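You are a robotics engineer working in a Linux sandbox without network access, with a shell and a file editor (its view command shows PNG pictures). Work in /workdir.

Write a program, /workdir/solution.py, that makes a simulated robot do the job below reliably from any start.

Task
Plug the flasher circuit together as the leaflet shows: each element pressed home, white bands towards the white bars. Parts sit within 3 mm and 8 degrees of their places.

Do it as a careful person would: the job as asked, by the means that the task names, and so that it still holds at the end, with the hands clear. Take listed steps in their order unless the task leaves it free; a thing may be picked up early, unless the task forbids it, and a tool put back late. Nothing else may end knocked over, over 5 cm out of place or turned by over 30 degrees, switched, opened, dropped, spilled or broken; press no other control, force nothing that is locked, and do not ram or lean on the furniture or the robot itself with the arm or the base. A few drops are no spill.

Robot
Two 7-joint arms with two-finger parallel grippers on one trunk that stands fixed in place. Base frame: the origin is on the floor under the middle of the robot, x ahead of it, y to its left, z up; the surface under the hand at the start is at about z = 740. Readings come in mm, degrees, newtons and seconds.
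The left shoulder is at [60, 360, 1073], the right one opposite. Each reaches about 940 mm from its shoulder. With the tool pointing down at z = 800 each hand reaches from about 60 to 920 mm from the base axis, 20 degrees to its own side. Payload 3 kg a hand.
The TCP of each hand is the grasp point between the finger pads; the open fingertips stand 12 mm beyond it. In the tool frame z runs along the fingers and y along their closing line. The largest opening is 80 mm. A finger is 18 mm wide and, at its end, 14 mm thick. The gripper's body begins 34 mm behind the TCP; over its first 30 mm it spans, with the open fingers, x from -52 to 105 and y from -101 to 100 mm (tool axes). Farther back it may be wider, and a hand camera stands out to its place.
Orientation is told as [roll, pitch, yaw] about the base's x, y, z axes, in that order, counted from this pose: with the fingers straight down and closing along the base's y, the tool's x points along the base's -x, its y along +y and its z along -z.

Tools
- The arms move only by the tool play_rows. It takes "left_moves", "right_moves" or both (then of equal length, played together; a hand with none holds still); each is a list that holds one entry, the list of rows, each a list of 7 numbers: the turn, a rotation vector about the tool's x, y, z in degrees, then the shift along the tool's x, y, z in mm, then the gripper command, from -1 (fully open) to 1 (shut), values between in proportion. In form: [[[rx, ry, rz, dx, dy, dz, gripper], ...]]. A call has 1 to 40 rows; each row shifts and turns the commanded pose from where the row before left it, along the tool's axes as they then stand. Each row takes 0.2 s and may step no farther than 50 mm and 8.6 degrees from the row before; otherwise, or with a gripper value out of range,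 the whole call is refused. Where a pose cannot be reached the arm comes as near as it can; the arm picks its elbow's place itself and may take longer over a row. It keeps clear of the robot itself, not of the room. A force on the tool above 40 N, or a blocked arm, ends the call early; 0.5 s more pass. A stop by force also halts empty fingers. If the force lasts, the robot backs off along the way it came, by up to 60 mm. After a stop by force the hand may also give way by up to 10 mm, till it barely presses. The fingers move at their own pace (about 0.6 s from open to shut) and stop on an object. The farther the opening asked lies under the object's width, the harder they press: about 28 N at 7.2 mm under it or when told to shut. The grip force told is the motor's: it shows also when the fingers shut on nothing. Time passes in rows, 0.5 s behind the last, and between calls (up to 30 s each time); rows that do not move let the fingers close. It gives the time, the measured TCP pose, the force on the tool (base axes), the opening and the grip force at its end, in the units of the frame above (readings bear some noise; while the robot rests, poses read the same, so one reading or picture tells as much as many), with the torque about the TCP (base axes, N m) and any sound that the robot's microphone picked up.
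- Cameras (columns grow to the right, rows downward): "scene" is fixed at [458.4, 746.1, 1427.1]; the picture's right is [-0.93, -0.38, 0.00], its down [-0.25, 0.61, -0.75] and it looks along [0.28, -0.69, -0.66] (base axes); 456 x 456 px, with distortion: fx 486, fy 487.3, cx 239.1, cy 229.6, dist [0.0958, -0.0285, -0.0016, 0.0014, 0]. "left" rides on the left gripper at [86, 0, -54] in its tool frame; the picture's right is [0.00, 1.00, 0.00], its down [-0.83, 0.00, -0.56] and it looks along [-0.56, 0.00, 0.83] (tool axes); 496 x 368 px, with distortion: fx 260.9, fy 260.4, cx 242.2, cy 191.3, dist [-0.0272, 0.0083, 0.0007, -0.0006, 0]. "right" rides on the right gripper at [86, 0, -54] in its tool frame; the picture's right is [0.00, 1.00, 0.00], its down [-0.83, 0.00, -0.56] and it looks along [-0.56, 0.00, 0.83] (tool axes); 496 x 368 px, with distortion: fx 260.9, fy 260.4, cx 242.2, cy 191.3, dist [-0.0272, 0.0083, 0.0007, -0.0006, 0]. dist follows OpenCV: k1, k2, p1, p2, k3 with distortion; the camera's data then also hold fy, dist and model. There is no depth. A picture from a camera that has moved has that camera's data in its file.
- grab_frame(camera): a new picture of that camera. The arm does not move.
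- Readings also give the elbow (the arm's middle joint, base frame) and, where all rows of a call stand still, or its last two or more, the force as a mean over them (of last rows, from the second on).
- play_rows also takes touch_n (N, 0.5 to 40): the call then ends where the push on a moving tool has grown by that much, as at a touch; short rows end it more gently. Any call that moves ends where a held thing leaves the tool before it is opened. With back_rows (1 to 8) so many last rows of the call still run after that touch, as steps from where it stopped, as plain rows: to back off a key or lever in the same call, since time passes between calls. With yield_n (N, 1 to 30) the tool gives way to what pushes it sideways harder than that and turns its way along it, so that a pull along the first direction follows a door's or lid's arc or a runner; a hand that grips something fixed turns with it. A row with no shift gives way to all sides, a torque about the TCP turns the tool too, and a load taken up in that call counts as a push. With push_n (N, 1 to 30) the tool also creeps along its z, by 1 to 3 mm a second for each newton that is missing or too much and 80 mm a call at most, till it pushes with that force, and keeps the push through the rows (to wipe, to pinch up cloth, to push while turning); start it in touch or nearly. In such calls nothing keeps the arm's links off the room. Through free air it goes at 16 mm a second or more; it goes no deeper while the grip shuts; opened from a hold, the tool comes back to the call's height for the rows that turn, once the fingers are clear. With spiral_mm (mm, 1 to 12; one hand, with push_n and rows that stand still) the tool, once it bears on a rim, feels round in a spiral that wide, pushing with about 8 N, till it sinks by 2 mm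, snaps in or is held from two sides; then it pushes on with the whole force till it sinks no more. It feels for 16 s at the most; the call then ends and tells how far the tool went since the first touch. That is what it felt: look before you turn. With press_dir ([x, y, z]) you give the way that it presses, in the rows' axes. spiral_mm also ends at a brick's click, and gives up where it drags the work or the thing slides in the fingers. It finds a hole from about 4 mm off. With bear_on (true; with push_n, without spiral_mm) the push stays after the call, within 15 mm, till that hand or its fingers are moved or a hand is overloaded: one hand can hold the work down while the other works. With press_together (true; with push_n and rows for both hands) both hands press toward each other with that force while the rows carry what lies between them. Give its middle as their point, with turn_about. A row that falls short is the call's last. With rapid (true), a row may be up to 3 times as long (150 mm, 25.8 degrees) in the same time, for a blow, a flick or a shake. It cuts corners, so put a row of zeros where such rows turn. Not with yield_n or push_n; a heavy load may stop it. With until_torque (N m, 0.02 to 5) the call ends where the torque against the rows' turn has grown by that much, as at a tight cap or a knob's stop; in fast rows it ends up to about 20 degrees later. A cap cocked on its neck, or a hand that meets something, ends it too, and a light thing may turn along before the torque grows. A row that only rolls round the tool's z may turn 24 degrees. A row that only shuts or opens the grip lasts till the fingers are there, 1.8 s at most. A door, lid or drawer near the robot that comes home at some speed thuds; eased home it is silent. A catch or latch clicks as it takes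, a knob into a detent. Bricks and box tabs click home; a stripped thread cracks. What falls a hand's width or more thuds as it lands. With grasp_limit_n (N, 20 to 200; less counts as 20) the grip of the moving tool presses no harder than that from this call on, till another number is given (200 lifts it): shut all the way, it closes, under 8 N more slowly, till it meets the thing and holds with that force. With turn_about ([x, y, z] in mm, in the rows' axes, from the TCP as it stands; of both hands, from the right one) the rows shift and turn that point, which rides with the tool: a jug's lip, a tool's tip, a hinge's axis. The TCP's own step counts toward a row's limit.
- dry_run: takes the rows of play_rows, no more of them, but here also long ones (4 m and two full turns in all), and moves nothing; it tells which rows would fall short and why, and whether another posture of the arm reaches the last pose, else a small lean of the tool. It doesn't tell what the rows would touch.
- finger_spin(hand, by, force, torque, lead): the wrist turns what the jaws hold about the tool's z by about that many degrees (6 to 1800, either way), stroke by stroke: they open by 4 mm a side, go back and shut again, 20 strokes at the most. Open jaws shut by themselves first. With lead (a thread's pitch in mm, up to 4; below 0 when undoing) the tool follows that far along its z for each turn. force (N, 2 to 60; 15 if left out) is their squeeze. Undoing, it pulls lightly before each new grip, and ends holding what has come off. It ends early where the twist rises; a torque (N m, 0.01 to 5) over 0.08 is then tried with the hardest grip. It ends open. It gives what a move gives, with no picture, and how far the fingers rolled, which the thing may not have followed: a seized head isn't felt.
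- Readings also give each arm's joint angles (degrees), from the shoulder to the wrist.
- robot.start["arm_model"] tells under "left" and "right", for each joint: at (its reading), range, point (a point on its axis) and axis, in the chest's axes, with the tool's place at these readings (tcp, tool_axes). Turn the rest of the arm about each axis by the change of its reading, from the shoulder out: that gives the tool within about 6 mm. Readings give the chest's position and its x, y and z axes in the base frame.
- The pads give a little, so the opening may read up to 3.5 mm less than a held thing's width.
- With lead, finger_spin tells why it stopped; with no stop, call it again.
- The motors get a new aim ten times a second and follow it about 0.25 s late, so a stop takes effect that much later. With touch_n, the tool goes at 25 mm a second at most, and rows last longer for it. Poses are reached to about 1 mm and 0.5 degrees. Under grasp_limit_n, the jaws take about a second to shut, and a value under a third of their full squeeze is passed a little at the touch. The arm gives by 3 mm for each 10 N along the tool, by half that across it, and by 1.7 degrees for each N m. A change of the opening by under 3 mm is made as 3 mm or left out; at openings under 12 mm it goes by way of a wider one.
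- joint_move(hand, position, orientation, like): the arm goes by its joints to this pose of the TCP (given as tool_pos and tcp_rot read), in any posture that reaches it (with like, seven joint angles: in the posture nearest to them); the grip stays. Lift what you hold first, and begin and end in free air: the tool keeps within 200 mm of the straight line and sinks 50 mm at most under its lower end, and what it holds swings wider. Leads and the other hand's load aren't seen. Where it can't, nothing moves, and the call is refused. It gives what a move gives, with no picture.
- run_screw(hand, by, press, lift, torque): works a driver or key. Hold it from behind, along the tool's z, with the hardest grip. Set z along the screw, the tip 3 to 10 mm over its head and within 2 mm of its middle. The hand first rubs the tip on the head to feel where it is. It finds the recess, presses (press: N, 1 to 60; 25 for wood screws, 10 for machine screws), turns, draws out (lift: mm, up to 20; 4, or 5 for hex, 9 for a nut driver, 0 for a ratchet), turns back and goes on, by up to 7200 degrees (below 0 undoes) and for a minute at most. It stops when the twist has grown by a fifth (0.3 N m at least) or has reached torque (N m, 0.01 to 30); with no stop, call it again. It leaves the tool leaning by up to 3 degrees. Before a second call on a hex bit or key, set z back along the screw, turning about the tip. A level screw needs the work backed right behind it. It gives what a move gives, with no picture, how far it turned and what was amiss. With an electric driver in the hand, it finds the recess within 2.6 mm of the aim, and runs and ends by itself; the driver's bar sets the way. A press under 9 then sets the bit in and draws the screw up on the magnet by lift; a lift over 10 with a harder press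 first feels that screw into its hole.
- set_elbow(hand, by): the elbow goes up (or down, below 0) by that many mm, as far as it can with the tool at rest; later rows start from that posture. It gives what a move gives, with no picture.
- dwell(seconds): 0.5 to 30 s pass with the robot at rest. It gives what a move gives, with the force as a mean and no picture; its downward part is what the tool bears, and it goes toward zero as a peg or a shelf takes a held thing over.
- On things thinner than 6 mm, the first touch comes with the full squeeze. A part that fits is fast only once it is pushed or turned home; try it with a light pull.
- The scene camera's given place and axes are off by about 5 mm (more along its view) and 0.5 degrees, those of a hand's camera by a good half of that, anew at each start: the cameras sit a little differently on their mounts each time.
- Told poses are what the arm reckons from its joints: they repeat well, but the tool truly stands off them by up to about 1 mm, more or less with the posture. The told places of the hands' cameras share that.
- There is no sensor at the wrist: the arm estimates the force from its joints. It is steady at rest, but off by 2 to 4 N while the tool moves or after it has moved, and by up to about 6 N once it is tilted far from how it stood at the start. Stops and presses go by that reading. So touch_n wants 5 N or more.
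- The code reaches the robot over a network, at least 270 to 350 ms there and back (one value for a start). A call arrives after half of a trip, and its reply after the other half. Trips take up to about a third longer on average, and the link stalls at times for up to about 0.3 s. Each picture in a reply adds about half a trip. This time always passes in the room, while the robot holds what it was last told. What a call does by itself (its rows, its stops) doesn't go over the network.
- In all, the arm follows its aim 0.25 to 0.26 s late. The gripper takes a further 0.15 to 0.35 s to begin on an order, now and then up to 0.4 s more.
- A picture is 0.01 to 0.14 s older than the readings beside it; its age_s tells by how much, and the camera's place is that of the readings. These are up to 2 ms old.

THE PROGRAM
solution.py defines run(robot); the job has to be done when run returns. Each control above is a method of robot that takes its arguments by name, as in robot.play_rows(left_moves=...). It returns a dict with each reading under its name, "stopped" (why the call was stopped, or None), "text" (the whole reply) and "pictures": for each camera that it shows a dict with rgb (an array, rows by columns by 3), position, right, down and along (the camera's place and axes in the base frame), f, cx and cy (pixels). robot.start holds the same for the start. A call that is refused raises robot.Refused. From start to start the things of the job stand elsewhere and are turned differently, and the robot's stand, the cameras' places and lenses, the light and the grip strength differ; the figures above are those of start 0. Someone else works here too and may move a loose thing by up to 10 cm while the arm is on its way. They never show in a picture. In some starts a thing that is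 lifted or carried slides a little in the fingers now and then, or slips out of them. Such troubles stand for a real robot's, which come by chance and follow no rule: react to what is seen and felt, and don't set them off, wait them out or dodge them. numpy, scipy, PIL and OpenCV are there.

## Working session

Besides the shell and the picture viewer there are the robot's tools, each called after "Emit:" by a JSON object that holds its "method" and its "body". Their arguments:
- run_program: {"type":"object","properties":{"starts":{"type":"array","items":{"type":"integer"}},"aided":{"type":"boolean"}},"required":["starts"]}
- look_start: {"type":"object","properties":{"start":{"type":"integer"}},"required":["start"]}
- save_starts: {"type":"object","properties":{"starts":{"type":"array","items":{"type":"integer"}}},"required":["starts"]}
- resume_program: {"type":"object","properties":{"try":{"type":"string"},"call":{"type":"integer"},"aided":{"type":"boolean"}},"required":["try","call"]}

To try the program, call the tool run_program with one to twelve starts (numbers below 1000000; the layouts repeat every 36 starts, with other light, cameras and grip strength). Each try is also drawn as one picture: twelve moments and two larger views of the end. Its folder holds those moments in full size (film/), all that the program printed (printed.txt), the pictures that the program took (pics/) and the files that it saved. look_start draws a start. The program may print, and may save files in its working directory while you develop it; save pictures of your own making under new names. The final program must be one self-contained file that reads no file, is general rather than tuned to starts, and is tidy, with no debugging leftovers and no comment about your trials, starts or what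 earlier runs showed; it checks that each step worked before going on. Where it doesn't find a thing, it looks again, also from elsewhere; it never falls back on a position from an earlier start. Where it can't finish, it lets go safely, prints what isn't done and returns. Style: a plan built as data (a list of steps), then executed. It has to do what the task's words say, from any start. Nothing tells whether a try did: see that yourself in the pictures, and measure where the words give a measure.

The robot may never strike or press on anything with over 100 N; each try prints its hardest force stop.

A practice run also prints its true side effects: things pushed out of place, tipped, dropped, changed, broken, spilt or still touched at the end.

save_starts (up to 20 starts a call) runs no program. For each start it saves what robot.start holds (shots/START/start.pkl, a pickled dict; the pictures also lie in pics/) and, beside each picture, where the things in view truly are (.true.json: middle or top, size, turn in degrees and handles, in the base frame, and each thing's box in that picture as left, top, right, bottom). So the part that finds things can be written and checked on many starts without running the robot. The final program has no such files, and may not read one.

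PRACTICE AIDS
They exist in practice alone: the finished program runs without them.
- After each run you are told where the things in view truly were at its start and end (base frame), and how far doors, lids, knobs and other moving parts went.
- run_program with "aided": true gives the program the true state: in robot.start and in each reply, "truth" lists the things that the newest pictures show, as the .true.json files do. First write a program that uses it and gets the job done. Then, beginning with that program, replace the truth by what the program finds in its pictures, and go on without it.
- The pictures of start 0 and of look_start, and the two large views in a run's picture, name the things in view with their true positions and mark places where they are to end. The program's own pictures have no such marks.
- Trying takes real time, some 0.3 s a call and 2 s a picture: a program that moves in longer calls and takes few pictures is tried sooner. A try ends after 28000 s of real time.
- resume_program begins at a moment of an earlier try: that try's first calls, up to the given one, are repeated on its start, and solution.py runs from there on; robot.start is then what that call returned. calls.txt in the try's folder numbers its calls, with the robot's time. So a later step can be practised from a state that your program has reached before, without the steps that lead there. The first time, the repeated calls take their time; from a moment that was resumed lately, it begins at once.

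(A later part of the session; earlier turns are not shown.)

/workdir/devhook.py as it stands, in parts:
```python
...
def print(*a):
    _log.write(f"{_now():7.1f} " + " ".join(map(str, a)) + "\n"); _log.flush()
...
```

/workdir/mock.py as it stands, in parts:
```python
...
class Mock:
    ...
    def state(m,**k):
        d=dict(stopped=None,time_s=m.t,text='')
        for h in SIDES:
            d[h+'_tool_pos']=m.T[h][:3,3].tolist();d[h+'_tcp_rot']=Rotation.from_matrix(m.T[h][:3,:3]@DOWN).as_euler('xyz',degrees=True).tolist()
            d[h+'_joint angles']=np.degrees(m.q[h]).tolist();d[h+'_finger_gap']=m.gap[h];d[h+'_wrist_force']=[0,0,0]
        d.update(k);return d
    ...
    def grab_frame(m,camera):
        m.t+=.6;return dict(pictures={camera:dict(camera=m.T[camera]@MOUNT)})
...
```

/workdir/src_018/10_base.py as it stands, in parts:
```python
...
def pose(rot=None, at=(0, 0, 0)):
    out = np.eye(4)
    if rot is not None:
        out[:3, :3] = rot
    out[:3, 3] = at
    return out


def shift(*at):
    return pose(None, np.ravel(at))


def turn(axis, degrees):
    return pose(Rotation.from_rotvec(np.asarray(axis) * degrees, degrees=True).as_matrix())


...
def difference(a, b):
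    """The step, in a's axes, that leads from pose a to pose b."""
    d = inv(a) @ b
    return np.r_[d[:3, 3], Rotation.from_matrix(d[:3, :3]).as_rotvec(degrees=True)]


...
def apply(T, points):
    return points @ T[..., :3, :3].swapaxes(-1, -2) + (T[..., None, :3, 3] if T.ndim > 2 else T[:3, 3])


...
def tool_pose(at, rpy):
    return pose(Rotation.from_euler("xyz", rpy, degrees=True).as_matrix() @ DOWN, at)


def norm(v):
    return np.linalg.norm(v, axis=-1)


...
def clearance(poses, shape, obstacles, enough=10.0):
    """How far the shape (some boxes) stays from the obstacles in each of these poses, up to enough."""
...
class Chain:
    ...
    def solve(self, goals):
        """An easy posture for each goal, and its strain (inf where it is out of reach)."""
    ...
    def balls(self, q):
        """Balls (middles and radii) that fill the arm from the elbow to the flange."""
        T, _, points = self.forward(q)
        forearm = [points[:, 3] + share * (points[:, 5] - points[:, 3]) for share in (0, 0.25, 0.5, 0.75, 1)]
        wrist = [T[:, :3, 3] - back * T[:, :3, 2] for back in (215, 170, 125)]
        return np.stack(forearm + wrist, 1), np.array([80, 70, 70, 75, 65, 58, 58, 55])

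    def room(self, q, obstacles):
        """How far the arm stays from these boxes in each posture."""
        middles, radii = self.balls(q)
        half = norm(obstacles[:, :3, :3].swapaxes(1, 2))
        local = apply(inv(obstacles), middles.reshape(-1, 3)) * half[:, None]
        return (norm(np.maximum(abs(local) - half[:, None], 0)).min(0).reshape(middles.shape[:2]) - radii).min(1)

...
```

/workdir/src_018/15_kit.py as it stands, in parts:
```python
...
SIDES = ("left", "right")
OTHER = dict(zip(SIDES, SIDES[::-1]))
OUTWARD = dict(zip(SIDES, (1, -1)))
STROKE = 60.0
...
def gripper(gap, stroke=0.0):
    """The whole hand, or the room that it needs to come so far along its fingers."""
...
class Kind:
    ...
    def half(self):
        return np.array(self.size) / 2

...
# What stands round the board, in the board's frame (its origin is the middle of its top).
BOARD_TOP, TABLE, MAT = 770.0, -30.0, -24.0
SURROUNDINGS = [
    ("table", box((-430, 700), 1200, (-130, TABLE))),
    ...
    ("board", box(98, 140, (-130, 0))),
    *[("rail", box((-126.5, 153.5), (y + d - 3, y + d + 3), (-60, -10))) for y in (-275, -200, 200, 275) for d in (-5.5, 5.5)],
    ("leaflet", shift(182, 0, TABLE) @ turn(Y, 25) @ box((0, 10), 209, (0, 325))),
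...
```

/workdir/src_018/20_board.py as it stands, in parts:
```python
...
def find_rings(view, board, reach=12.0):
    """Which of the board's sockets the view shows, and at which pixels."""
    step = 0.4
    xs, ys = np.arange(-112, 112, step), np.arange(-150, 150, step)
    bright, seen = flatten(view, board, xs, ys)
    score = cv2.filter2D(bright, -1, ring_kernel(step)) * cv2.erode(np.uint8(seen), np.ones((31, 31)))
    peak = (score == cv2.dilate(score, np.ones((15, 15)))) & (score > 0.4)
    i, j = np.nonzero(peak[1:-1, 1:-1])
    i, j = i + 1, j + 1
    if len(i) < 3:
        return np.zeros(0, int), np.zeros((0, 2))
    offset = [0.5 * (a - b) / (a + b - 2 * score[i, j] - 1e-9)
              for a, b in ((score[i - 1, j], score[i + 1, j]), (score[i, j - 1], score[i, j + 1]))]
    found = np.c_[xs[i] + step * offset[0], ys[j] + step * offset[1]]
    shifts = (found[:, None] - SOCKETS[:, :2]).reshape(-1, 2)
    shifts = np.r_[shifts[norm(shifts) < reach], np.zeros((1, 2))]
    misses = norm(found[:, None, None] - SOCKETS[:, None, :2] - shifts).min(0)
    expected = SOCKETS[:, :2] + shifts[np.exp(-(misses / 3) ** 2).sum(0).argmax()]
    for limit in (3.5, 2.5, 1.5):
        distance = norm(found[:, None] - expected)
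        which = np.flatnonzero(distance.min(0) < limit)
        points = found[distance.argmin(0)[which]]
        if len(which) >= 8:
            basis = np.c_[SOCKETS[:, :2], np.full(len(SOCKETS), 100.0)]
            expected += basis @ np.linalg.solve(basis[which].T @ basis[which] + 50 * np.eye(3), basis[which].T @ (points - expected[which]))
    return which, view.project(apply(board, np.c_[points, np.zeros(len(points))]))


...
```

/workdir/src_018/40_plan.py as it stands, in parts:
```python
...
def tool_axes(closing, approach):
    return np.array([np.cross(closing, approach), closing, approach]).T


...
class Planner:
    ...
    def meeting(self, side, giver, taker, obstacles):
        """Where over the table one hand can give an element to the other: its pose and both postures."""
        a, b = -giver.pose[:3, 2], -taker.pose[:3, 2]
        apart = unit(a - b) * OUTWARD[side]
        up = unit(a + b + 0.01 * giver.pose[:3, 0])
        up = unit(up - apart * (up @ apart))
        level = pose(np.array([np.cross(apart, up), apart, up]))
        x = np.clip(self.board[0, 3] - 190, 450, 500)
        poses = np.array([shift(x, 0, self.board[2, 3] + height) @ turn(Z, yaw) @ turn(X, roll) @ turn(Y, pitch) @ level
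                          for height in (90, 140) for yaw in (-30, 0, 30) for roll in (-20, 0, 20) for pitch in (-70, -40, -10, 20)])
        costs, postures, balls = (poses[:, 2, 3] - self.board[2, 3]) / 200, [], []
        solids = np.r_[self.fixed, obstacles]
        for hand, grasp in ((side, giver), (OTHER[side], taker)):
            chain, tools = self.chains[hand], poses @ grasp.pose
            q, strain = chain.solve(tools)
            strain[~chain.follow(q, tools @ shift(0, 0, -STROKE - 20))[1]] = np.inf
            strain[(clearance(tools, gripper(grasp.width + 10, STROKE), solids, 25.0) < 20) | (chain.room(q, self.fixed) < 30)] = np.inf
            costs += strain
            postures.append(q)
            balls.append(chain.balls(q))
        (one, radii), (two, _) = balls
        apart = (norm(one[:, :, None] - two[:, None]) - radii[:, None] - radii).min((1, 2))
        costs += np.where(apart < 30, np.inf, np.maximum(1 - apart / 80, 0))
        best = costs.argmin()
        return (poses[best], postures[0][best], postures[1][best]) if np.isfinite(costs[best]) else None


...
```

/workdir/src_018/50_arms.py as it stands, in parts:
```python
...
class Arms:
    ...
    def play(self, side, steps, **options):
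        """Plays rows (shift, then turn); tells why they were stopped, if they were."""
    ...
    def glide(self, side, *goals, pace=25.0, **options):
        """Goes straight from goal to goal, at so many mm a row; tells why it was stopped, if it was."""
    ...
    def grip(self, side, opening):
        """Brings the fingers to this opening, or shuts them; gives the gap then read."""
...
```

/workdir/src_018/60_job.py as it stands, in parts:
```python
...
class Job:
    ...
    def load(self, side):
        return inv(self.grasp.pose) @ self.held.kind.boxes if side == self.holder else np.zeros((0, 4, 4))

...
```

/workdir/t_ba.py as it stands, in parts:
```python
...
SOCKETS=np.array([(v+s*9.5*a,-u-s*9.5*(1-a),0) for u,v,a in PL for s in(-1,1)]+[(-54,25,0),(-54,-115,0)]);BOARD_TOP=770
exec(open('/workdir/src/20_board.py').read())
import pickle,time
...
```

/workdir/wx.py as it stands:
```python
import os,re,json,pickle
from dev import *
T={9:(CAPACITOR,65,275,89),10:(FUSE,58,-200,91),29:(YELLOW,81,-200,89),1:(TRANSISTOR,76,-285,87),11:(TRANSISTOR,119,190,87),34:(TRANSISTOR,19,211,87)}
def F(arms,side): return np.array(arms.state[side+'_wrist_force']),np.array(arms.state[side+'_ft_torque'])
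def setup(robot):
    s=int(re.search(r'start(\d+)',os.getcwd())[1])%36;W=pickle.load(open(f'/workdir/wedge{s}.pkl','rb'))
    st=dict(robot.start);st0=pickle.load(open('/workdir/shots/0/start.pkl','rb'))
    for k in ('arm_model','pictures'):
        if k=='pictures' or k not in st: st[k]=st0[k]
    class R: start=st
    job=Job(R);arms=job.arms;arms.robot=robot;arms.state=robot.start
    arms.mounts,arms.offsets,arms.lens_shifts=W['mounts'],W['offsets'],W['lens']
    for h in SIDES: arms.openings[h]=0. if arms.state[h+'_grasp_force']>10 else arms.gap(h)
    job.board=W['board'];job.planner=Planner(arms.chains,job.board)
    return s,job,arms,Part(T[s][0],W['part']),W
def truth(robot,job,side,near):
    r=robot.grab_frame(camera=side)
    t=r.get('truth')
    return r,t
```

Emit:
{"method": "resume_program", "body": {"try": "019_start9", "call": 35, "aided": true}}

```text
start 9: the program ran to its end; ended at 103 s after 28 calls; force stops 2, the hardest at 40 N; side effects: none; picture: runs/020_start9/film.png
truly, at the start (base frame, mm): supply block middle [622.0, 191.0, 764.0], turned -3.0 degrees; fuse element middle [626.0, -275.0, 766.0], turned 90.0 degrees; key element middle [507.0, 119.0, 755.0], turned -144.0 degrees; diode element middle [594.0, -423.0, 749.0], turned 0.0 degrees; small resistor element middle [514.0, 22.0, 755.0], turned 162.0 degrees; small resistor element middle [680.0, -242.0, 755.0], turned 93.0 degrees; large resistor element middle [779.0, 80.0, 755.0], turned 135.0 degrees; large resistor element middle [638.0, -321.0, 755.0], turned -89.0 degrees; red lamp element middle [458.0, -385.0, 749.0], turned -59.0 degrees; green lamp element middle [626.0, 125.0, 768.0], turned -90.0 degrees; capacitor element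 middle [715.0, 200.0, 768.0], turned 89.0 degrees; capacitor element middle [753.0, -244.0, 755.0], turned 85.0 degrees; transistor element middle [787.0, -400.0, 755.0], turned -83.0 degrees; transistor element middle [792.0, -163.0, 755.0], turned 84.0 degrees; link plug middle [682.0, 236.0, 752.0], turned -81.0 degrees; link plug middle [428.0, -214.0, 746.0], turned 137.0 degrees
truly, at the end (base frame, mm): supply block middle [620.0, 190.0, 764.0], turned -4.0 degrees; fuse element middle [626.0, -274.0, 766.0], turned 90.0 degrees; key element middle [507.0, 119.0, 755.0], turned -144.0 degrees; diode element middle [594.0, -423.0, 749.0], turned 0.0 degrees; small resistor element middle [513.0, 22.0, 755.0], turned 161.0 degrees; small resistor element middle [680.0, -241.0, 755.0], turned 94.0 degrees; large resistor element middle [779.0, 81.0, 755.0], turned 135.0 degrees; large resistor element middle [638.0, -321.0, 755.0], turned -89.0 degrees; red lamp element middle [458.0, -385.0, 749.0], turned -59.0 degrees; green lamp element middle [626.0, 126.0, 768.0], turned -90.0 degrees; capacitor element middle [715.0, 201.0, 767.0], turned 90.0 degrees; capacitor element middle [753.0, -242.0, 755.0], turned 85.0 degrees; transistor element middle [787.0, -399.0, 755.0], turned -86.0 degrees; transistor element middle [792.0, -162.0, 755.0], turned 84.0 degrees; link plug middle [682.0, 237.0, 752.0], turned -81.0 degrees; link plug middle [428.0, -214.0, 746.0], turned 137.0 degrees
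['stopped', 'text', 'time_s', 'left_tool_pos', 'left_tcp_rot', 'left_wrist_force', 'left_ft_torque', 'left_finger_gap', 'left_grasp_force', 'left_joint angles', 'left_elbow', 'right_tool_pos', 'right_tcp_rot', 'right_wrist_force', 'right_ft_torque', 'right_finger_gap', 'right_grasp_force', 'right_joint angles', 'right_elbow', 'chest position', 'chest axes', 'truth', 'pictures', 'arm_model']
left (1, 0, -1, 0) [715.23 200.11 777.36]
round [-0.2  0.   0.2] [-0.07 -0.16  0.16]
gap 17.5 [-2.4  1.1 -0.1] [-0.11 -0.38  0.12]
[{"name": "supply block", "centre": [622.0, 190.0, 764.0], "size": [28.0, 54.0, 33.0], "yaw": -3.0, "tilt": 8, "foot_top_z": [743.0, 784.0]}, {"name": "fuse element", "centre": [626.0, -275.0, 766.0], "size": [18.0, 36.0, 36.0], "yaw": 90.0, "tilt": 0, "foot_top_z": [747.0, 784.0]}, {"name": "key element", "centre": [507.0, 118.0, 755.0], "size": [36.0, 18.0, 38.0], "yaw": -144.0, "tilt": 90, "foot_top_z": [746.0, 764.0]}, {"name": "diode element", "centre": [594.0, -423.0, 749.0], "size": [36.0, 18.0, 35.0], "yaw": 0.0, "tilt": 90, "foot_top_z": [740.0, 758.0]}, {"name": "small resistor eleme
5 [ 0.76  0.16  0.43  0.4   0.37 -0.31] [ 3.4  3.7 -0.5] [-0.39  0.06  0.18] 18.2 None
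10 [ 0.78  1.08 -0.72  0.4  -0.12 -0.16] [2.8 3.4 0.6] [-0.67  0.11  0.3 ] 18.6 None
15 [ 0.29  1.85 -1.41  0.2   0.13 -0.19] [1.8 1.6 0.3] [0.09 0.11 0.25] 19.4 None
20 [ 0.    2.87 -2.5  -0.1  -0.21 -0.29] [2.7 3.4 3.8] [-0.23 -0.21  0.07] 19.4 None
25 [-0.07  4.29 -6.57  1.   -0.13 -0.14] [-2.4  2.1 14.3] [-0.18  0.92  0.18] 16.3 None
30 [ -0.77  10.65 -12.02   1.79  -0.56  -0.13] [-0.4  4.3  3. ] [-0.46 -0.28  0.03] 8.0 stopped in row 2 (left hand): the force on the tool passed its limit at 40 N (the readings are from after the stop); the commanded pose is now the measured one
up 4 [ 3.3  3.8 22.4] [-0.27  0.96  0.09] 8.0
up 8 [-6.   2.6  8.1] [-0.36 -0.12  0.1 ] 0.0
up 14 [-3.7 -1.9 13.8] [-0.14 -0.11  0.12] 0.0
up 25 [-1.1  1.1  0.2] [-0.21 -0.28  0.06] 0.0
```

View /workdir/v/w9.png

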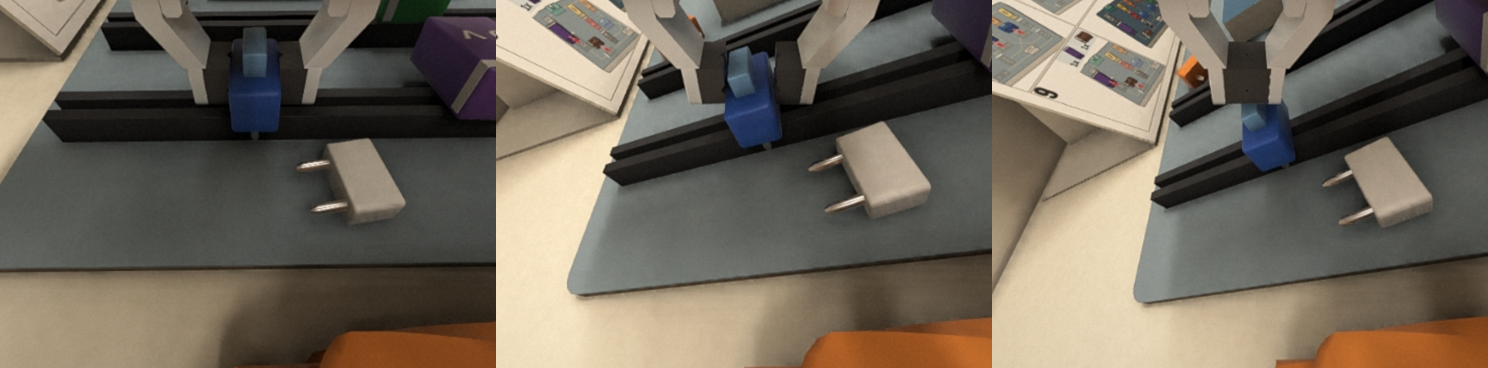

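```bash
cd /workdir; cat >> wx.py <<'EOF'
def where(robot,job,side,part,V=None):
    r=robot.grab_frame(camera=side)
    if V is not None: V.append(r['pictures'][side]['rgb'])
    t=sorted(r['truth'],key=lambda t:norm(np.array(t['centre'])-part.at))
    return [(x['name'][:5],x['centre'],x['yaw'],x['tilt']) for x in t[:2]]
def save(V,s): cv2.imwrite(f'/workdir/v/w{s}.png',np.hstack([np.uint8(v)[::-1,::-1,::-1] for v in V]))
EOF
cat > exp6.py <<'EOF'
from wx import *
def run(robot):
    s,job,arms,part,W=setup(robot);V=[]
    side=W['side']
    tool=W['tool'].copy();tool[:3,3]=part.at+[-9-9-4,0,6]
    arms.grip(side,0);arms.glide(side,shift(0,0,40)@tool,tool,touch_n=10)
    print(where(robot,job,side,part,V))
    for a in (4,7,10,13,16,20,25,30):
        g=shift(a,0,0)@tool
        st=arms.glide(side,g,pace=2);arms.play(side,np.zeros((3,6)));print(a,(arms.tool(side)-g)[:3,3],*F(arms,side),st and st[:70],where(robot,job,side,part,V if a in (16,30) else None))
        if st: break
    arms.glide(side,shift(-5,0,0)@arms.tool(side),shift(-5,0,40)@arms.tool(side));arms.grip(side,60);print(where(robot,job,side,part,V))
    save(V,s)
EOF
```

```text
(no output)
```

Emit:
{"method": "resume_program", "body": {"try": "019_start9", "call": 35, "aided": true}}

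```text
start 9: the program ran to its end; ended at 104 s after 30 calls; force stops 0; side effects: none; picture: runs/021_start9/film.png
truly, at the start (base frame, mm): supply block middle [622.0, 191.0, 764.0], turned -3.0 degrees; fuse element middle [626.0, -275.0, 766.0], turned 90.0 degrees; key element middle [507.0, 119.0, 755.0], turned -144.0 degrees; diode element middle [594.0, -423.0, 749.0], turned 0.0 degrees; small resistor element middle [514.0, 22.0, 755.0], turned 162.0 degrees; small resistor element middle [680.0, -242.0, 755.0], turned 93.0 degrees; large resistor element middle [779.0, 80.0, 755.0], turned 135.0 degrees; large resistor element middle [638.0, -321.0, 755.0], turned -89.0 degrees; red lamp element middle [458.0, -385.0, 749.0], turned -59.0 degrees; green lamp element middle [626.0, 125.0, 768.0], turned -90.0 degrees; capacitor element middle [715.0, 200.0, 768.0], turned 89.0 degrees; capacitor element middle [753.0, -244.0, 755.0], turned 85.0 degrees; transistor element middle [787.0, -400.0, 755.0], turned -83.0 degrees; transistor element middle [792.0, -163.0, 755.0], turned 84.0 degrees; link plug middle [682.0, 236.0, 752.0], turned -81.0 degrees; link plug middle [428.0, -214.0, 746.0], turned 137.0 degrees
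truly, at the end (base frame, mm): supply block middle [642.0, 191.0, 764.0], turned -6.0 degrees; fuse element middle [633.0, -273.0, 766.0], turned 87.0 degrees; key element middle [526.0, 123.0, 755.0], turned -146.0 degrees; diode element middle [594.0, -423.0, 749.0], turned 0.0 degrees; small resistor element middle [530.0, 26.0, 755.0], turned 162.0 degrees; small resistor element middle [689.0, -243.0, 755.0], turned 91.0 degrees; large resistor element middle [798.0, 76.0, 755.0], turned 134.0 degrees; large resistor element middle [643.0, -321.0, 755.0], turned -92.0 degrees; red lamp element middle [458.0, -385.0, 749.0], turned -59.0 degrees; green lamp element middle [645.0, 126.0, 768.0], turned -92.0 degrees; capacitor element middle [744.0, 198.0, 768.0], turned 88.0 degrees; capacitor element middle [762.0, -248.0, 755.0], turned 82.0 degrees; transistor element middle [788.0, -406.0, 755.0], turned -81.0 degrees; transistor element middle [804.0, -169.0, 755.0], turned 82.0 degrees; link plug middle [704.0, 236.0, 752.0], turned -82.0 degrees; link plug middle [428.0, -214.0, 746.0], turned 137.0 degrees
[('capac', [715.0, 200.0, 768.0], 89.0, 0), ('link ', [682.0, 236.0, 752.0], -81.0, 90)]
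4 [-0.11 -0.64  0.11] [-3.3 -0.8 -1. ] [ 0.1  -0.09  0.14] None [('capac', [715.0, 200.0, 767.0], 90.0, 0), ('link ', [682.0, 236.0, 752.0], -81.0, 90)]
7 [-2.31 -1.24 -1.09] [-10.    1.3   1.5] [-0.25  0.05 -0.04] None [('capac', [716.0, 200.0, 767.0], 90.0, 0), ('link ', [683.0, 236.0, 752.0], -81.0, 90)]
10 [-3.21 -1.04 -1.29] [-12.   -0.2  -0.8] [ 0.09 -0.04  0.3 ] None [('capac', [718.0, 200.0, 767.0], 89.0, 0), ('link ', [684.0, 236.0, 752.0], -81.0, 90)]
13 [-3.41 -1.14 -0.79] [-11.7   0.4  -3.6] [-0.19 -0.42  0.09] None [('capac', [721.0, 200.0, 767.0], 89.0, 0), ('link ', [686.0, 236.0, 752.0], -81.0, 90)]
16 [-3.31 -1.64 -1.09] [-12.8   1.9   1.4] [-0.21  0.09  0.07] None [('capac', [724.0, 200.0, 767.0], 89.0, 0), ('link ', [688.0, 236.0, 752.0], -81.0, 90)]
20 [-3.81 -1.54 -0.69] [-13.5   1.4   0.9] [-0.4   0.03  0.03] None [('capac', [728.0, 200.0, 767.0], 89.0, 0), ('link ', [690.0, 236.0, 752.0], -81.0, 90)]
25 [-3.41 -2.04 -0.29] [-15.8   1.5   1.9] [-0.03 -0.06  0.14] None [('capac', [733.0, 199.0, 767.0], 89.0, 0), ('link ', [694.0, 236.0, 752.0], -81.0, 90)]
30 [ 1.59 -0.24 -0.69] [-15.1   1.7  -0.5] [-0.28 -0.07  0.15] None [('capac', [743.0, 198.0, 767.0], 88.0, 0), ('link ', [702.0, 236.0, 752.0], -82.0, 90)]
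[('capac', [744.0, 198.0, 768.0], 88.0, 0), ('link ', [704.0, 236.0, 752.0], -82.0, 90)]
```

```bash
cd /workdir; cat > exp6.py <<'EOF'
from wx import *
def run(robot):
    s,job,arms,part,W=setup(robot);V=[]
    side=W['side']
    tool=W['tool'].copy();tool[:3,3]=part.at+[-3.5-9-3,0,9+12+2.5]
    arms.grip(side,0);arms.glide(side,shift(0,0,40)@tool,tool,touch_n=10)
    print(where(robot,job,side,part,V))
    for a in (3,4,5,6,7,8,9,10,12):
        g=shift(a,0,0)@tool
        st=arms.glide(side,g,pace=2);arms.play(side,np.zeros((25,6)));print(a,(arms.tool(side)-g)[:3,3],*F(arms,side),st and st[:70],where(robot,job,side,part,V if a in (7,12) else None))
        if st: break
    arms.glide(side,shift(-5,0,0)@arms.tool(side),shift(-5,0,40)@arms.tool(side));arms.grip(side,60);print(where(robot,job,side,part,V))
    save(V,s)
EOF
```

```text
(no output)
```

Emit:
{"method": "resume_program", "body": {"try": "019_start9", "call": 35, "aided": true}}

```text
start 9: the program ran to its end; ended at 142 s after 33 calls; force stops 0; side effects: none; picture: runs/022_start9/film.png
truly, at the start (base frame, mm): supply block middle [622.0, 191.0, 764.0], turned -3.0 degrees; fuse element middle [626.0, -275.0, 766.0], turned 90.0 degrees; key element middle [507.0, 119.0, 755.0], turned -144.0 degrees; diode element middle [594.0, -423.0, 749.0], turned 0.0 degrees; small resistor element middle [514.0, 22.0, 755.0], turned 162.0 degrees; small resistor element middle [680.0, -242.0, 755.0], turned 93.0 degrees; large resistor element middle [779.0, 80.0, 755.0], turned 135.0 degrees; large resistor element middle [638.0, -321.0, 755.0], turned -89.0 degrees; red lamp element middle [458.0, -385.0, 749.0], turned -59.0 degrees; green lamp element middle [626.0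, 125.0, 768.0], turned -90.0 degrees; capacitor element middle [715.0, 200.0, 768.0], turned 89.0 degrees; capacitor element middle [753.0, -244.0, 755.0], turned 85.0 degrees; transistor element middle [787.0, -400.0, 755.0], turned -83.0 degrees; transistor element middle [792.0, -163.0, 755.0], turned 84.0 degrees; link plug middle [682.0, 236.0, 752.0], turned -81.0 degrees; link plug middle [428.0, -214.0, 746.0], turned 137.0 degrees
truly, at the end (base frame, mm): supply block middle [623.0, 190.0, 764.0], turned -3.0 degrees; fuse element middle [627.0, -275.0, 766.0], turned 90.0 degrees; key element middle [508.0, 119.0, 755.0], turned -144.0 degrees; diode element middle [594.0, -423.0, 749.0], turned 0.0 degrees; small resistor element middle [515.0, 22.0, 755.0], turned 162.0 degrees; small resistor element middle [681.0, -242.0, 755.0], turned 93.0 degrees; large resistor element middle [781.0, 80.0, 755.0], turned 134.0 degrees; large resistor element middle [638.0, -321.0, 755.0], turned -89.0 degrees; red lamp element middle [458.0, -385.0, 749.0], turned -59.0 degrees; green lamp element middle [627.0, 125.0, 768.0], turned -90.0 degrees; capacitor element middle [722.0, 200.0, 768.0], turned 90.0 degrees; capacitor element middle [754.0, -244.0, 755.0], turned 84.0 degrees; transistor element middle [787.0, -400.0, 755.0], turned -83.0 degrees; transistor element middle [793.0, -164.0, 755.0], turned 83.0 degrees; link plug middle [684.0, 236.0, 752.0], turned -81.0 degrees; link plug middle [428.0, -214.0, 746.0], turned 137.0 degrees
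[('capac', [715.0, 200.0, 768.0], 89.0, 0), ('link ', [682.0, 236.0, 752.0], -81.0, 90)]
3 [-0.41 -0.24 -0.39] [-7.7  6.4  5.9] [0.52 0.37 0.29] None [('capac', [715.0, 200.0, 767.0], 90.0, 0), ('link ', [682.0, 236.0, 752.0], -81.0, 90)]
4 [-0.91  0.66 -0.59] [-4.8  0.8  0. ] [-0.05 -0.12  0.02] None [('capac', [716.0, 200.0, 767.0], 90.0, 0), ('link ', [683.0, 236.0, 752.0], -81.0, 90)]
5 [-1.01  0.16 -0.69] [-4.9  1.7 -2.9] [-0.19  0.01  0.04] None [('capac', [717.0, 200.0, 767.0], 90.0, 1), ('link ', [683.0, 236.0, 752.0], -81.0, 90)]
6 [-1.41 -0.24 -0.29] [-4.   1.8 -1.6] [-0.3  -0.27  0.07] None [('capac', [718.0, 200.0, 767.0], 90.0, 1), ('link ', [683.0, 236.0, 752.0], -81.0, 90)]
7 [-1.31 -0.24 -0.29] [-8.1 -2.7  0. ] [-0.53  0.37 -0.01] None [('capac', [718.0, 200.0, 767.0], 90.0, 1), ('link ', [683.0, 236.0, 752.0], -81.0, 90)]
8 [-1.41 -0.04 -0.39] [-6.5  0.1 -1.6] [-0.52 -0.09  0.16] None [('capac', [719.0, 200.0, 767.0], 90.0, 1), ('link ', [683.0, 236.0, 752.0], -81.0, 90)]
9 [-1.51 -0.24 -0.79] [-5.3 -0.1 -0.4] [-0.07 -0.08  0.03] None [('capac', [720.0, 200.0, 767.0], 90.0, 1), ('link ', [683.0, 236.0, 752.0], -81.0, 90)]
10 [-1.81 -0.14 -0.39] [-8.7  3.3  0.1] [-0.01  0.08  0.13] None [('capac', [721.0, 200.0, 767.0], 90.0, 1), ('link ', [684.0, 236.0, 752.0], -81.0, 90)]
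12 [-2.61 -0.54 -1.19] [-6.6  0.9 -2.8] [-0.26 -0.24  0.07] None [('capac', [722.0, 200.0, 767.0], 90.0, 1), ('link ', [684.0, 236.0, 752.0], -81.0, 90)]
[('capac', [722.0, 200.0, 768.0], 90.0, 0), ('link ', [684.0, 236.0, 752.0], -81.0, 90)]
```

```bash
cd /workdir; cat > exp6.py <<'EOF'
from wx import *
def run(robot):
    s,job,arms,part,W=setup(robot);V=[]
    side=W['side'];A=40
    z=np.array([np.sin(np.radians(A)),0,-np.cos(np.radians(A))])
    edge=part.at+[-9,0,9]
    tool=pose(tool_axes(-Y,z),edge-12*z)@shift(-2,0,0)
    q,strain=arms.chains[side].solve(tool);print(np.degrees(q),strain,tool[:3,0])
    arms.grip(side,0);job.go(side,shift(0,0,40)@tool,q[0]);arms.glide(side,tool@shift(0,0,-8));
    print(where(robot,job,side,part,V))
    arms.glide(side,tool@shift(0,0,4),touch_n=8);print(difference(tool,arms.tool(side)),*F(arms,side))
    for a in (10,15,15,20,20,20,22,22):
        t0=arms.state['time_s']
        st=arms.play(side,np.zeros((40,6)),push_n=a,press_dir=tool[0,:3].tolist());print(a,round(arms.state['time_s']-t0,1),(arms.tool(side)-tool)[:3,3],*F(arms,side),st and st[:90],where(robot,job,side,part,None))
    where(robot,job,side,part,V)
    arms.glide(side,arms.tool(side)@shift(0,0,-30));arms.grip(side,60);print(where(robot,job,side,part,V))
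    save(V,s)
EOF
```

```text
(no output)
```

Emit:
{"method": "resume_program", "body": {"try": "019_start9", "call": 35, "aided": true}}

```text
start 9: the program ran to its end; ended at 99 s after 26 calls; force stops 8, the hardest at 40 N; side effects: none; picture: runs/023_start9/film.png
truly, at the start (base frame, mm): supply block middle [622.0, 191.0, 764.0], turned -3.0 degrees; fuse element middle [626.0, -275.0, 766.0], turned 90.0 degrees; key element middle [507.0, 119.0, 755.0], turned -144.0 degrees; diode element middle [594.0, -423.0, 749.0], turned 0.0 degrees; small resistor element middle [514.0, 22.0, 755.0], turned 162.0 degrees; small resistor element middle [680.0, -242.0, 755.0], turned 93.0 degrees; large resistor element middle [779.0, 80.0, 755.0], turned 135.0 degrees; large resistor element middle [638.0, -321.0, 755.0], turned -89.0 degrees; red lamp element middle [458.0, -385.0, 749.0], turned -59.0 degrees; green lamp element middle [626.0, 125.0, 768.0], turned -90.0 degrees; capacitor element middle [715.0, 200.0, 768.0], turned 89.0 degrees; capacitor element middle [753.0, -244.0, 755.0], turned 85.0 degrees; transistor element middle [787.0, -400.0, 755.0], turned -83.0 degrees; transistor element middle [792.0, -163.0, 755.0], turned 84.0 degrees; link plug middle [682.0, 236.0, 752.0], turned -81.0 degrees; link plug middle [428.0, -214.0, 746.0], turned 137.0 degrees
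truly, at the end (base frame, mm): supply block middle [627.0, 190.0, 764.0], turned -4.0 degrees; fuse element middle [628.0, -274.0, 766.0], turned 89.0 degrees; key element middle [511.0, 120.0, 755.0], turned -144.0 degrees; diode element middle [594.0, -423.0, 749.0], turned 0.0 degrees; small resistor element middle [517.0, 23.0, 755.0], turned 162.0 degrees; small resistor element middle [682.0, -243.0, 755.0], turned 93.0 degrees; large resistor element middle [784.0, 79.0, 755.0], turned 134.0 degrees; large resistor element middle [639.0, -321.0, 755.0], turned -90.0 degrees; red lamp element middle [458.0, -385.0, 749.0], turned -59.0 degrees; green lamp element middle [630.0, 125.0, 768.0], turned -90.0 degrees; capacitor element middle [722.0, 200.0, 767.0], turned 90.0 degrees; capacitor element middle [755.0, -245.0, 755.0], turned 84.0 degrees; transistor element middle [787.0, -401.0, 755.0], turned -82.0 degrees; transistor element middle [795.0, -165.0, 755.0], turned 83.0 degrees; link plug middle [687.0, 236.0, 752.0], turned -81.0 degrees; link plug middle [428.0, -214.0, 746.0], turned 137.0 degrees
[[  33.56   46.3   -15.77  120.2    13.66  -22.58 -168.09]] [0.43] [0.77 0.   0.64]
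[('capac', [715.0, 200.0, 768.0], 89.0, 0), ('link ', [682.0, 236.0, 752.0], -81.0, 90)]
[-0.36  0.54 -0.3   0.13 -0.   -0.15] [ 0.5  1.  -2. ] [-0.22 -0.14  0.15]
10 3.8 [ 0.63  0.66 -0.1 ] [-1.3  1.7 -1.4] [-0.29 -0.19 -0.03] stopped in row 15 (left hand): the force on the tool passed its limit at 40 N (the reading [('capac', [716.0, 200.0, 767.0], 90.0, 0), ('link ', [683.0, 236.0, 752.0], -81.0, 90)]
15 2.5 [ 1.93 -1.34  0.1 ] [ 0.   1.8 -0.1] [-0.33 -0.04  0.21] stopped in row 6 (left hand): the force on the tool passed its limit at 40 N (the readings [('capac', [718.0, 200.0, 767.0], 90.0, 0), ('link ', [684.0, 236.0, 752.0], -81.0, 90)]
15 2.3 [ 2.23 -1.64 -0.3 ] [-1.7  1.7  0.6] [-0.28 -0.12  0.  ] stopped in row 5 (left hand): the force on the tool passed its limit at 40 N (the readings [('capac', [718.0, 200.0, 767.0], 90.0, 0), ('link ', [685.0, 236.0, 752.0], -81.0, 90)]
20 2.3 [ 4.43 -1.94 -0.1 ] [-4.2 -0.3  0.5] [0.   0.01 0.15] stopped in row 5 (left hand): the force on the tool passed its limit at 40 N (the readings [('capac', [720.0, 200.0, 767.0], 90.0, 0), ('link ', [686.0, 236.0, 752.0], -81.0, 90)]
20 2.2 [ 4.93 -1.54 -0.1 ] [-1.6  1.5 -2.1] [-0.18 -0.34  0.21] stopped in row 4 (left hand): the force on the tool passed its limit at 40 N (the readings [('capac', [721.0, 200.0, 767.0], 90.0, 0), ('link ', [686.0, 236.0, 752.0], -81.0, 90)]
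20 2.0 [ 5.63 -3.54 -0.2 ] [-2.9  1.3  0.3] [-0.34 -0.18  0.06] stopped in row 3 (left hand): the force on the tool passed its limit at 40 N (the readings [('capac', [721.0, 200.0, 767.0], 90.0, 1), ('link ', [687.0, 236.0, 752.0], -81.0, 90)]
22 1.9 [ 5.93 -3.14 -0.1 ] [-3.1  3.2  0.7] [-0.41 -0.15 -0.05] stopped in row 3 (left hand): the force on the tool passed its limit at 40 N (the readings [('capac', [722.0, 200.0, 767.0], 90.0, 1), ('link ', [687.0, 236.0, 752.0], -81.0, 90)]
22 2.1 [ 6.23 -3.54  0.4 ] [-0.7  1.  -0.4] [-0.32 -0.28  0.28] stopped in row 4 (left hand): the force on the tool passed its limit at 40 N (the readings [('capac', [722.0, 200.0, 767.0], 90.0, 0), ('link ', [687.0, 236.0, 752.0], -81.0, 90)]
[('capac', [722.0, 200.0, 767.0], 90.0, 0), ('link ', [687.0, 236.0, 752.0], -81.0, 90)]
```

```bash
cd /workdir; python -c "
import pickle;b=pickle.load(open('boards.pkl','rb'));print({k:b[k] for k in (9,10,29)})"
cat > exp6.py <<'EOF'
from wx import *
def run(robot):
    s,job,arms,part,W=setup(robot);V=[]
    side=W['side'];other=OTHER[side]
    tool=W['tool'].copy();tool[:3,3]=part.at+[-9-9-4,0,6]
    arms.grip(side,0);arms.glide(side,shift(0,0,40)@tool,tool,touch_n=10)
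    hold=tool_pose(apply(job.board,np.array([-103,166,MAT+12])),(0,0,90))
    q,strain=arms.chains[other].solve(hold);print(np.degrees(q),strain,hold[:3,0])
    arms.grip(other,0);job.go(other,shift(0,0,50)@hold,q[0],alone=False)
    print(arms.glide(other,shift(0,0,-3)@hold,touch_n=7))
    print(arms.play(other,np.zeros((5,6)),push_n=25,bear_on=True),*F(arms,other))
    print(where(robot,job,side,part,V))
    step=np.r_[tool[0,:3],0,0,0]
    for a in (1,.5,.5,.7,.7,.7,1,1,1,1,1,1):
        st=arms.play(side,[step*a/5]*40);print(a,(arms.tool(side)-tool)[:3,3],*F(arms,side),F(arms,other)[0],st and st[:70],where(robot,job,side,part,None))
    where(robot,job,side,part,V)
    arms.glide(side,shift(-5,0,0)@arms.tool(side),shift(-5,0,40)@arms.tool(side));arms.glide(other,shift(0,0,50)@hold);arms.grip(side,60);print(where(robot,job,side,part,V))
    save(V,s)
EOF
```

```text
{9: array([650, -75]), 10: array([650, -25]), 29: array([700,  25])}
```

Emit:
{"method": "resume_program", "body": {"try": "019_start9", "call": 35, "aided": true}}

```text
start 9: the program crashed; ended at 90 s after 24 calls; force stops 0; side effects: none; picture: runs/024_start9/film.png
truly, at the start (base frame, mm): supply block middle [622.0, 191.0, 764.0], turned -3.0 degrees; fuse element middle [626.0, -275.0, 766.0], turned 90.0 degrees; key element middle [507.0, 119.0, 755.0], turned -144.0 degrees; diode element middle [594.0, -423.0, 749.0], turned 0.0 degrees; small resistor element middle [514.0, 22.0, 755.0], turned 162.0 degrees; small resistor element middle [680.0, -242.0, 755.0], turned 93.0 degrees; large resistor element middle [779.0, 80.0, 755.0], turned 135.0 degrees; large resistor element middle [638.0, -321.0, 755.0], turned -89.0 degrees; red lamp element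 middle [458.0, -385.0, 749.0], turned -59.0 degrees; green lamp element middle [626.0, 125.0, 768.0], turned -90.0 degrees; capacitor element middle [715.0, 200.0, 768.0], turned 89.0 degrees; capacitor element middle [753.0, -244.0, 755.0], turned 85.0 degrees; transistor element middle [787.0, -400.0, 755.0], turned -83.0 degrees; transistor element middle [792.0, -163.0, 755.0], turned 84.0 degrees; link plug middle [682.0, 236.0, 752.0], turned -81.0 degrees; link plug middle [428.0, -214.0, 746.0], turned 137.0 degrees
truly, at the end (base frame, mm): supply block middle [622.0, 191.0, 764.0], turned -3.0 degrees; fuse element middle [626.0, -275.0, 766.0], turned 90.0 degrees; key element middle [507.0, 119.0, 755.0], turned -144.0 degrees; diode element middle [594.0, -423.0, 749.0], turned 0.0 degrees; small resistor element middle [514.0, 22.0, 755.0], turned 162.0 degrees; small resistor element middle [680.0, -242.0, 755.0], turned 93.0 degrees; large resistor element middle [779.0, 80.0, 755.0], turned 135.0 degrees; large resistor element middle [638.0, -321.0, 755.0], turned -89.0 degrees; red lamp element middle [458.0, -385.0, 749.0], turned -59.0 degrees; green lamp element middle [626.0, 125.0, 768.0], turned -90.0 degrees; capacitor element middle [715.0, 200.0, 768.0], turned 89.0 degrees; capacitor element middle [753.0, -244.0, 755.0], turned 85.0 degrees; transistor element middle [787.0, -400.0, 755.0], turned -83.0 degrees; transistor element middle [792.0, -163.0, 755.0], turned 84.0 degrees; link plug middle [682.0, 236.0, 752.0], turned -81.0 degrees; link plug middle [428.0, -214.0, 746.0], turned 137.0 degrees
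[[ 42.75  46.61  -0.    98.     0.    35.39 -47.25]] [0.] [-0. -1.  0.]
Traceback (most recent call last):
  File "/workdir/exp6.py", line 9, in run
    arms.grip(other,0);job.go(other,shift(0,0,50)@hold,q[0],alone=False)
                       ~~~~~~^^^^^^^^^^^^^^^^^^^^^^^^^^^^^^^^^^^^^^^^^^^
  File "/workdir/src/60_job.py", line 61, in go
    self.arms.travel(side, tool, q, self.solids(side), self.load(side))
    ~~~~~~~~~~~~~~~~^^^^^^^^^^^^^^^^^^^^^^^^^^^^^^^^^^^^^^^^^^^^^^^^^^^
  File "/workdir/src/50_arms.py", line 126, in travel
    raise Trouble(f"no clear way for the {side} arm")
dev.Trouble: no clear way for the right arm
```

```bash
cd /workdir; python - <<'EOF'
import re
def sub(f,a,b,n=1):
    t=open(f).read();assert t.count(a)>=1,(f,a);open(f,'w').write(t.replace(a,b) if n==0 else t.replace(a,b,n))
sub('src/15_kit.py','''BOARD_TOP, TABLE, MAT = 770.0, -30.0, -24.0
''','''BOARD_TOP, TABLE, MAT, RAIL_TOP = 770.0, -30.0, -24.0, -10.0
RAILS, RAIL_ENDS = (-275, -200, 200, 275), (-126.5, 153.5)
''')
sub('src/15_kit.py','''box((-126.5, 153.5), (y + d - 3, y + d + 3), (-60, -10))) for y in (-275, -200, 200, 275) for d''','''box(RAIL_ENDS, (y + d - 3, y + d + 3), (-60, RAIL_TOP))) for y in RAILS for d''')
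sub('src/20_board.py','if len(i) < 3:','if not len(i):')
sub('src/40_plan.py','''        (one, radii), (two, _) = balls
        apart = (norm(one[:, :, None] - two[:, None]) - radii[:, None] - radii).min((1, 2))
        costs += np.where(apart < 30, np.inf, np.maximum(1 - apart / 80, 0))
        best = costs.argmin()
        return (poses[best], postures[0][best], postures[1][best]) if np.isfinite(costs[best]) else None
''','''        best = (costs := costs + self.crowding(side, *postures)).argmin()
        return (poses[best], postures[0][best], postures[1][best]) if np.isfinite(costs[best]) else None

    def crowding(self, side, q, other_q):
        """The cost of this arm and the other standing in these postures at once."""
        (one, radii), (two, _) = self.chains[side].balls(q), self.chains[OTHER[side]].balls(other_q)
        apart = (norm(one[:, :, None] - two[:, None]) - radii[:, None] - radii).min((1, 2))
        return np.where(apart < 30, np.inf, np.maximum(1 - apart / 80, 0))

    def astride(self, part):
        """Does this element stand across a rail, which then is clamped between its pins?"""
        place = inv(self.board) @ part.pose
        return (abs(place[1, 0]) > 0.985 and abs(place[1, 3] - np.array(RAILS)).min() < 4
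                and abs(place[2, 3] - RAIL_TOP - part.kind.half[2]) < 3.5 and RAIL_ENDS[0] < place[0, 3] < RAIL_ENDS[1])

    def shoves(self, part):
        """Ways for shut fingers to push an element off its rail's end, best first: the hand, its poses and postures."""
        (x, y, _), behind, ways = apply(inv(self.board), part.at), part.kind.half[1] + 9, []
        for side, (way, end), yaw in product(SIDES, zip((-1, 1), RAIL_ENDS), (0, 180)):
            tools = np.array([self.board @ shift(at - way * behind, y, RAIL_TOP + 16) @ turn(Z, yaw) @ pose(DOWN)
                              for at in np.linspace(x - 5 * way, end + 4 * way, 12)])
            q, strain = self.chains[side].solve(tools)
            if np.isfinite(strain).all() and clearance(tools, gripper(0.0), self.fixed).min() > 2:
                ways.append((abs(end - x) / 50 + strain.max() + (OUTWARD[side] * y < 0), side, tools, q))
        return [way[1:] for way in sorted(ways, key=lambda way: way[0])]

    def steadier(self, side, tools, postures, obstacles):
        """Where the other hand can press the mat down, in line with this hand's shove and clear of it: its pose and posture."""
        chain, line = self.chains[OTHER[side]], apply(inv(self.board), tools[0, :3, 3])[1]
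        spots = product(range(-138, 160, 14), line + np.arange(-120, 121, 12), range(0, 360, 45), (0, 25))
        stays = np.array([self.board @ shift(x, y, MAT + 12 + 0.2 * lean) @ turn(X, OUTWARD[side] * lean) @ turn(Z, yaw) @ pose(DOWN)
                          for x, y, yaw, lean in spots if abs(y) < 328 and max(abs(x) - 98, abs(y) - 140) > 10])
        shover = (tools[:, None] @ gripper(0.0, STROKE)).reshape(-1, 4, 4)
        stays = stays[(clearance(stays, gripper(0.0, STROKE), np.r_[self.fixed[2:], obstacles]) > 5) & (clearance(stays, gripper(0.0, STROKE), shover, 30.0) > 25)]
        if not len(stays):
            return None
        q, costs = chain.solve(stays)
        costs += (apply(inv(self.board), stays[:, :3, 3])[:, 1] - line) ** 2 / 80 ** 2 + self.crowding(OTHER[side], q, postures[:1])
        costs += self.crowding(OTHER[side], q, postures[-1:]) + np.where(chain.room(q, np.r_[self.fixed, shover]) < 25, np.inf, 0)
        return (stays[costs.argmin()], q[costs.argmin()]) if np.isfinite(costs.min()) else None
''')
sub('src/40_plan.py','''        costs, postures, balls = (poses[:, 2, 3] - self.board[2, 3]) / 200, [], []
''','''        costs, postures = (poses[:, 2, 3] - self.board[2, 3]) / 200, []
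''')
sub('src/40_plan.py','''            balls.append(chain.balls(q))
''','')
EOF
sed -n 1,40p t_plan.py; ls shots shots/9 shots/9/pics; python -c "
import json;print(json.load(open('/workdir/shots/29/pics/'+sorted(__import__('os').listdir('/workdir/shots/29/pics'))[-1])) )" | cut -c1-1500
```

```text
from dev import *
def load(s):
    B=pickle.load(open(sorted(glob.glob(f'/workdir/runs/*_start{s}/cal.pkl'))[-1],'rb'))[0];st=pickle.load(open(f'/workdir/shots/{s}/start.pkl','rb'))
    P=[Part(next(k for k in KINDS if k.name==n),T) for n,T in pickle.load(open(f'/workdir/parts{s}.pkl','rb'))]
    return Planner({h:Chain(st,h) for h in SIDES},B),P
def desc(moves):
    o=[]
    for n,m in moves:
        o.append(f'{m.side[0].upper()}'+(f'~{abs(m.grasp.pose[:3,1]).round(1)} f{m.grasp.flaw:.1f} t{tilt(m.pose@m.grasp.pose):.0f}' if m.grasp.rough else f'{m.grasp.family}') if n=='pick' else n+(f'{tilt(m.pose@m.grasp.pose):.0f}' if n=='plug' else ''))
    return ' '.join(o).replace(', ',',')
if __name__=='__main__':
  for s in map(int,sys.argv[1:]):
    pl,P=load(s);loose=list(P);out=[];t0=time.time();n={}
    for kind,x,y,yaw in LEAFLET:
        place=shift(x,y,0)@turn(Z,yaw);c=[]
        for p in loose:
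            if p.kind is kind: c.append((*Errand(pl,kind,place,[o for o in P if o is not p]).route(p),p))
        if not c: continue
        cost,moves,p=min(c,key=lambda x:x[0]);key='-'.join(m for m,_ in moves[1:]) or 'NONE';n[key]=n.get(key,0)+1
        if not moves or moves[0][1].grasp.rough or cost>9.5: out.append(f'{kind.name[:6]}{apply(inv(pl.board),p.at)[:2].round()} {cost:.1f} {desc(moves)}')
        loose.remove(p);p.pose=pl.seats(kind,place)[0]
    print(s,f'{time.time()-t0:.0f}s',n,' | '.join(out),flush=True)
shots:
0
1
10
11
12
13
14
15
16
17
18
19
2
20
21
22
23
24
25
26
27
28
29
3
30
31
32
33
34
35
4
5
6
7
8
9

shots/9:
pics
start.pkl

shots/9/pics:
000_left.json
000_left.png
000_left.true.json
000_right.json
000_right.png
000_right.true.json
000_scene.json
000_scene.png
000_scene.true.json
{'time_s': 0.0, 'things': [{'name': 'supply block', 'centre': [887.0, 283.0, 759.0], 'size': [28.0, 54.0, 33.0], 'yaw': -107.0, 'tilt': 38, 'foot_top_z': [730.0, 789.0], 'box': [119, 299, 141, 313]}, {'name': 'fuse element', 'centre': [676.0, -175.0, 766.0], 'size': [18.0, 36.0, 36.0], 'yaw': 90.0, 'tilt': 0, 'foot_top_z': [747.0, 784.0]}, {'name': 'key element', 'centre': [551.0, 252.0, 755.0], 'size': [36.0, 18.0, 38.0], 'yaw': 34.0, 'tilt': 90, 'foot_top_z': [746.0, 764.0], 'box': [249, 337, 265, 352]}, {'name': 'diode element', 'centre': [831.0, -295.0, 755.0], 'size': [36.0, 18.0, 35.0], 'yaw': -100.0, 'tilt': 90, 'foot_top_z': [746.0, 764.0], 'box': [241, 185, 254, 197]}, {'name': 'small resistor element', 'centre': [464.0, 10.0, 749.0], 'size': [18.0, 36.0, 35.0], 'yaw': -25.0, 'tilt': 90, 'foot_top_z': [740.0, 758.0], 'box': [318, 286, 334, 299]}, {'name': 'small resistor element', 'centre': [781.0, -175.0, 765.0], 'size': [18.0, 36.0, 35.0], 'yaw': -1.0, 'tilt':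 0, 'foot_top_z': [748.0, 783.0], 'box': [241, 207, 251, 220]}, {'name': 'large resistor element', 'centre': [835.0, 182.0, 755.0], 'size': [18.0, 36.0, 35.0], 'yaw': 97.0, 'tilt': 90, 'foot_top_z': [746.0, 764.0], 'box': [163, 282, 178, 294]}, {'name': 'large resistor element', 'centre': [740.0, -305.0, 755.0], 'size': [18.0, 36.0, 35.0], 'yaw': -95.0, 'tilt': 90, 'foot_top_z': [746.0, 764.0]}, {'name': 'red lamp element', 'centre': [487.0, -233.0, 749.0], 'size': [18.0, 36.0, 41.0], 'yaw': 13.0, 'tilt': 90, 
```

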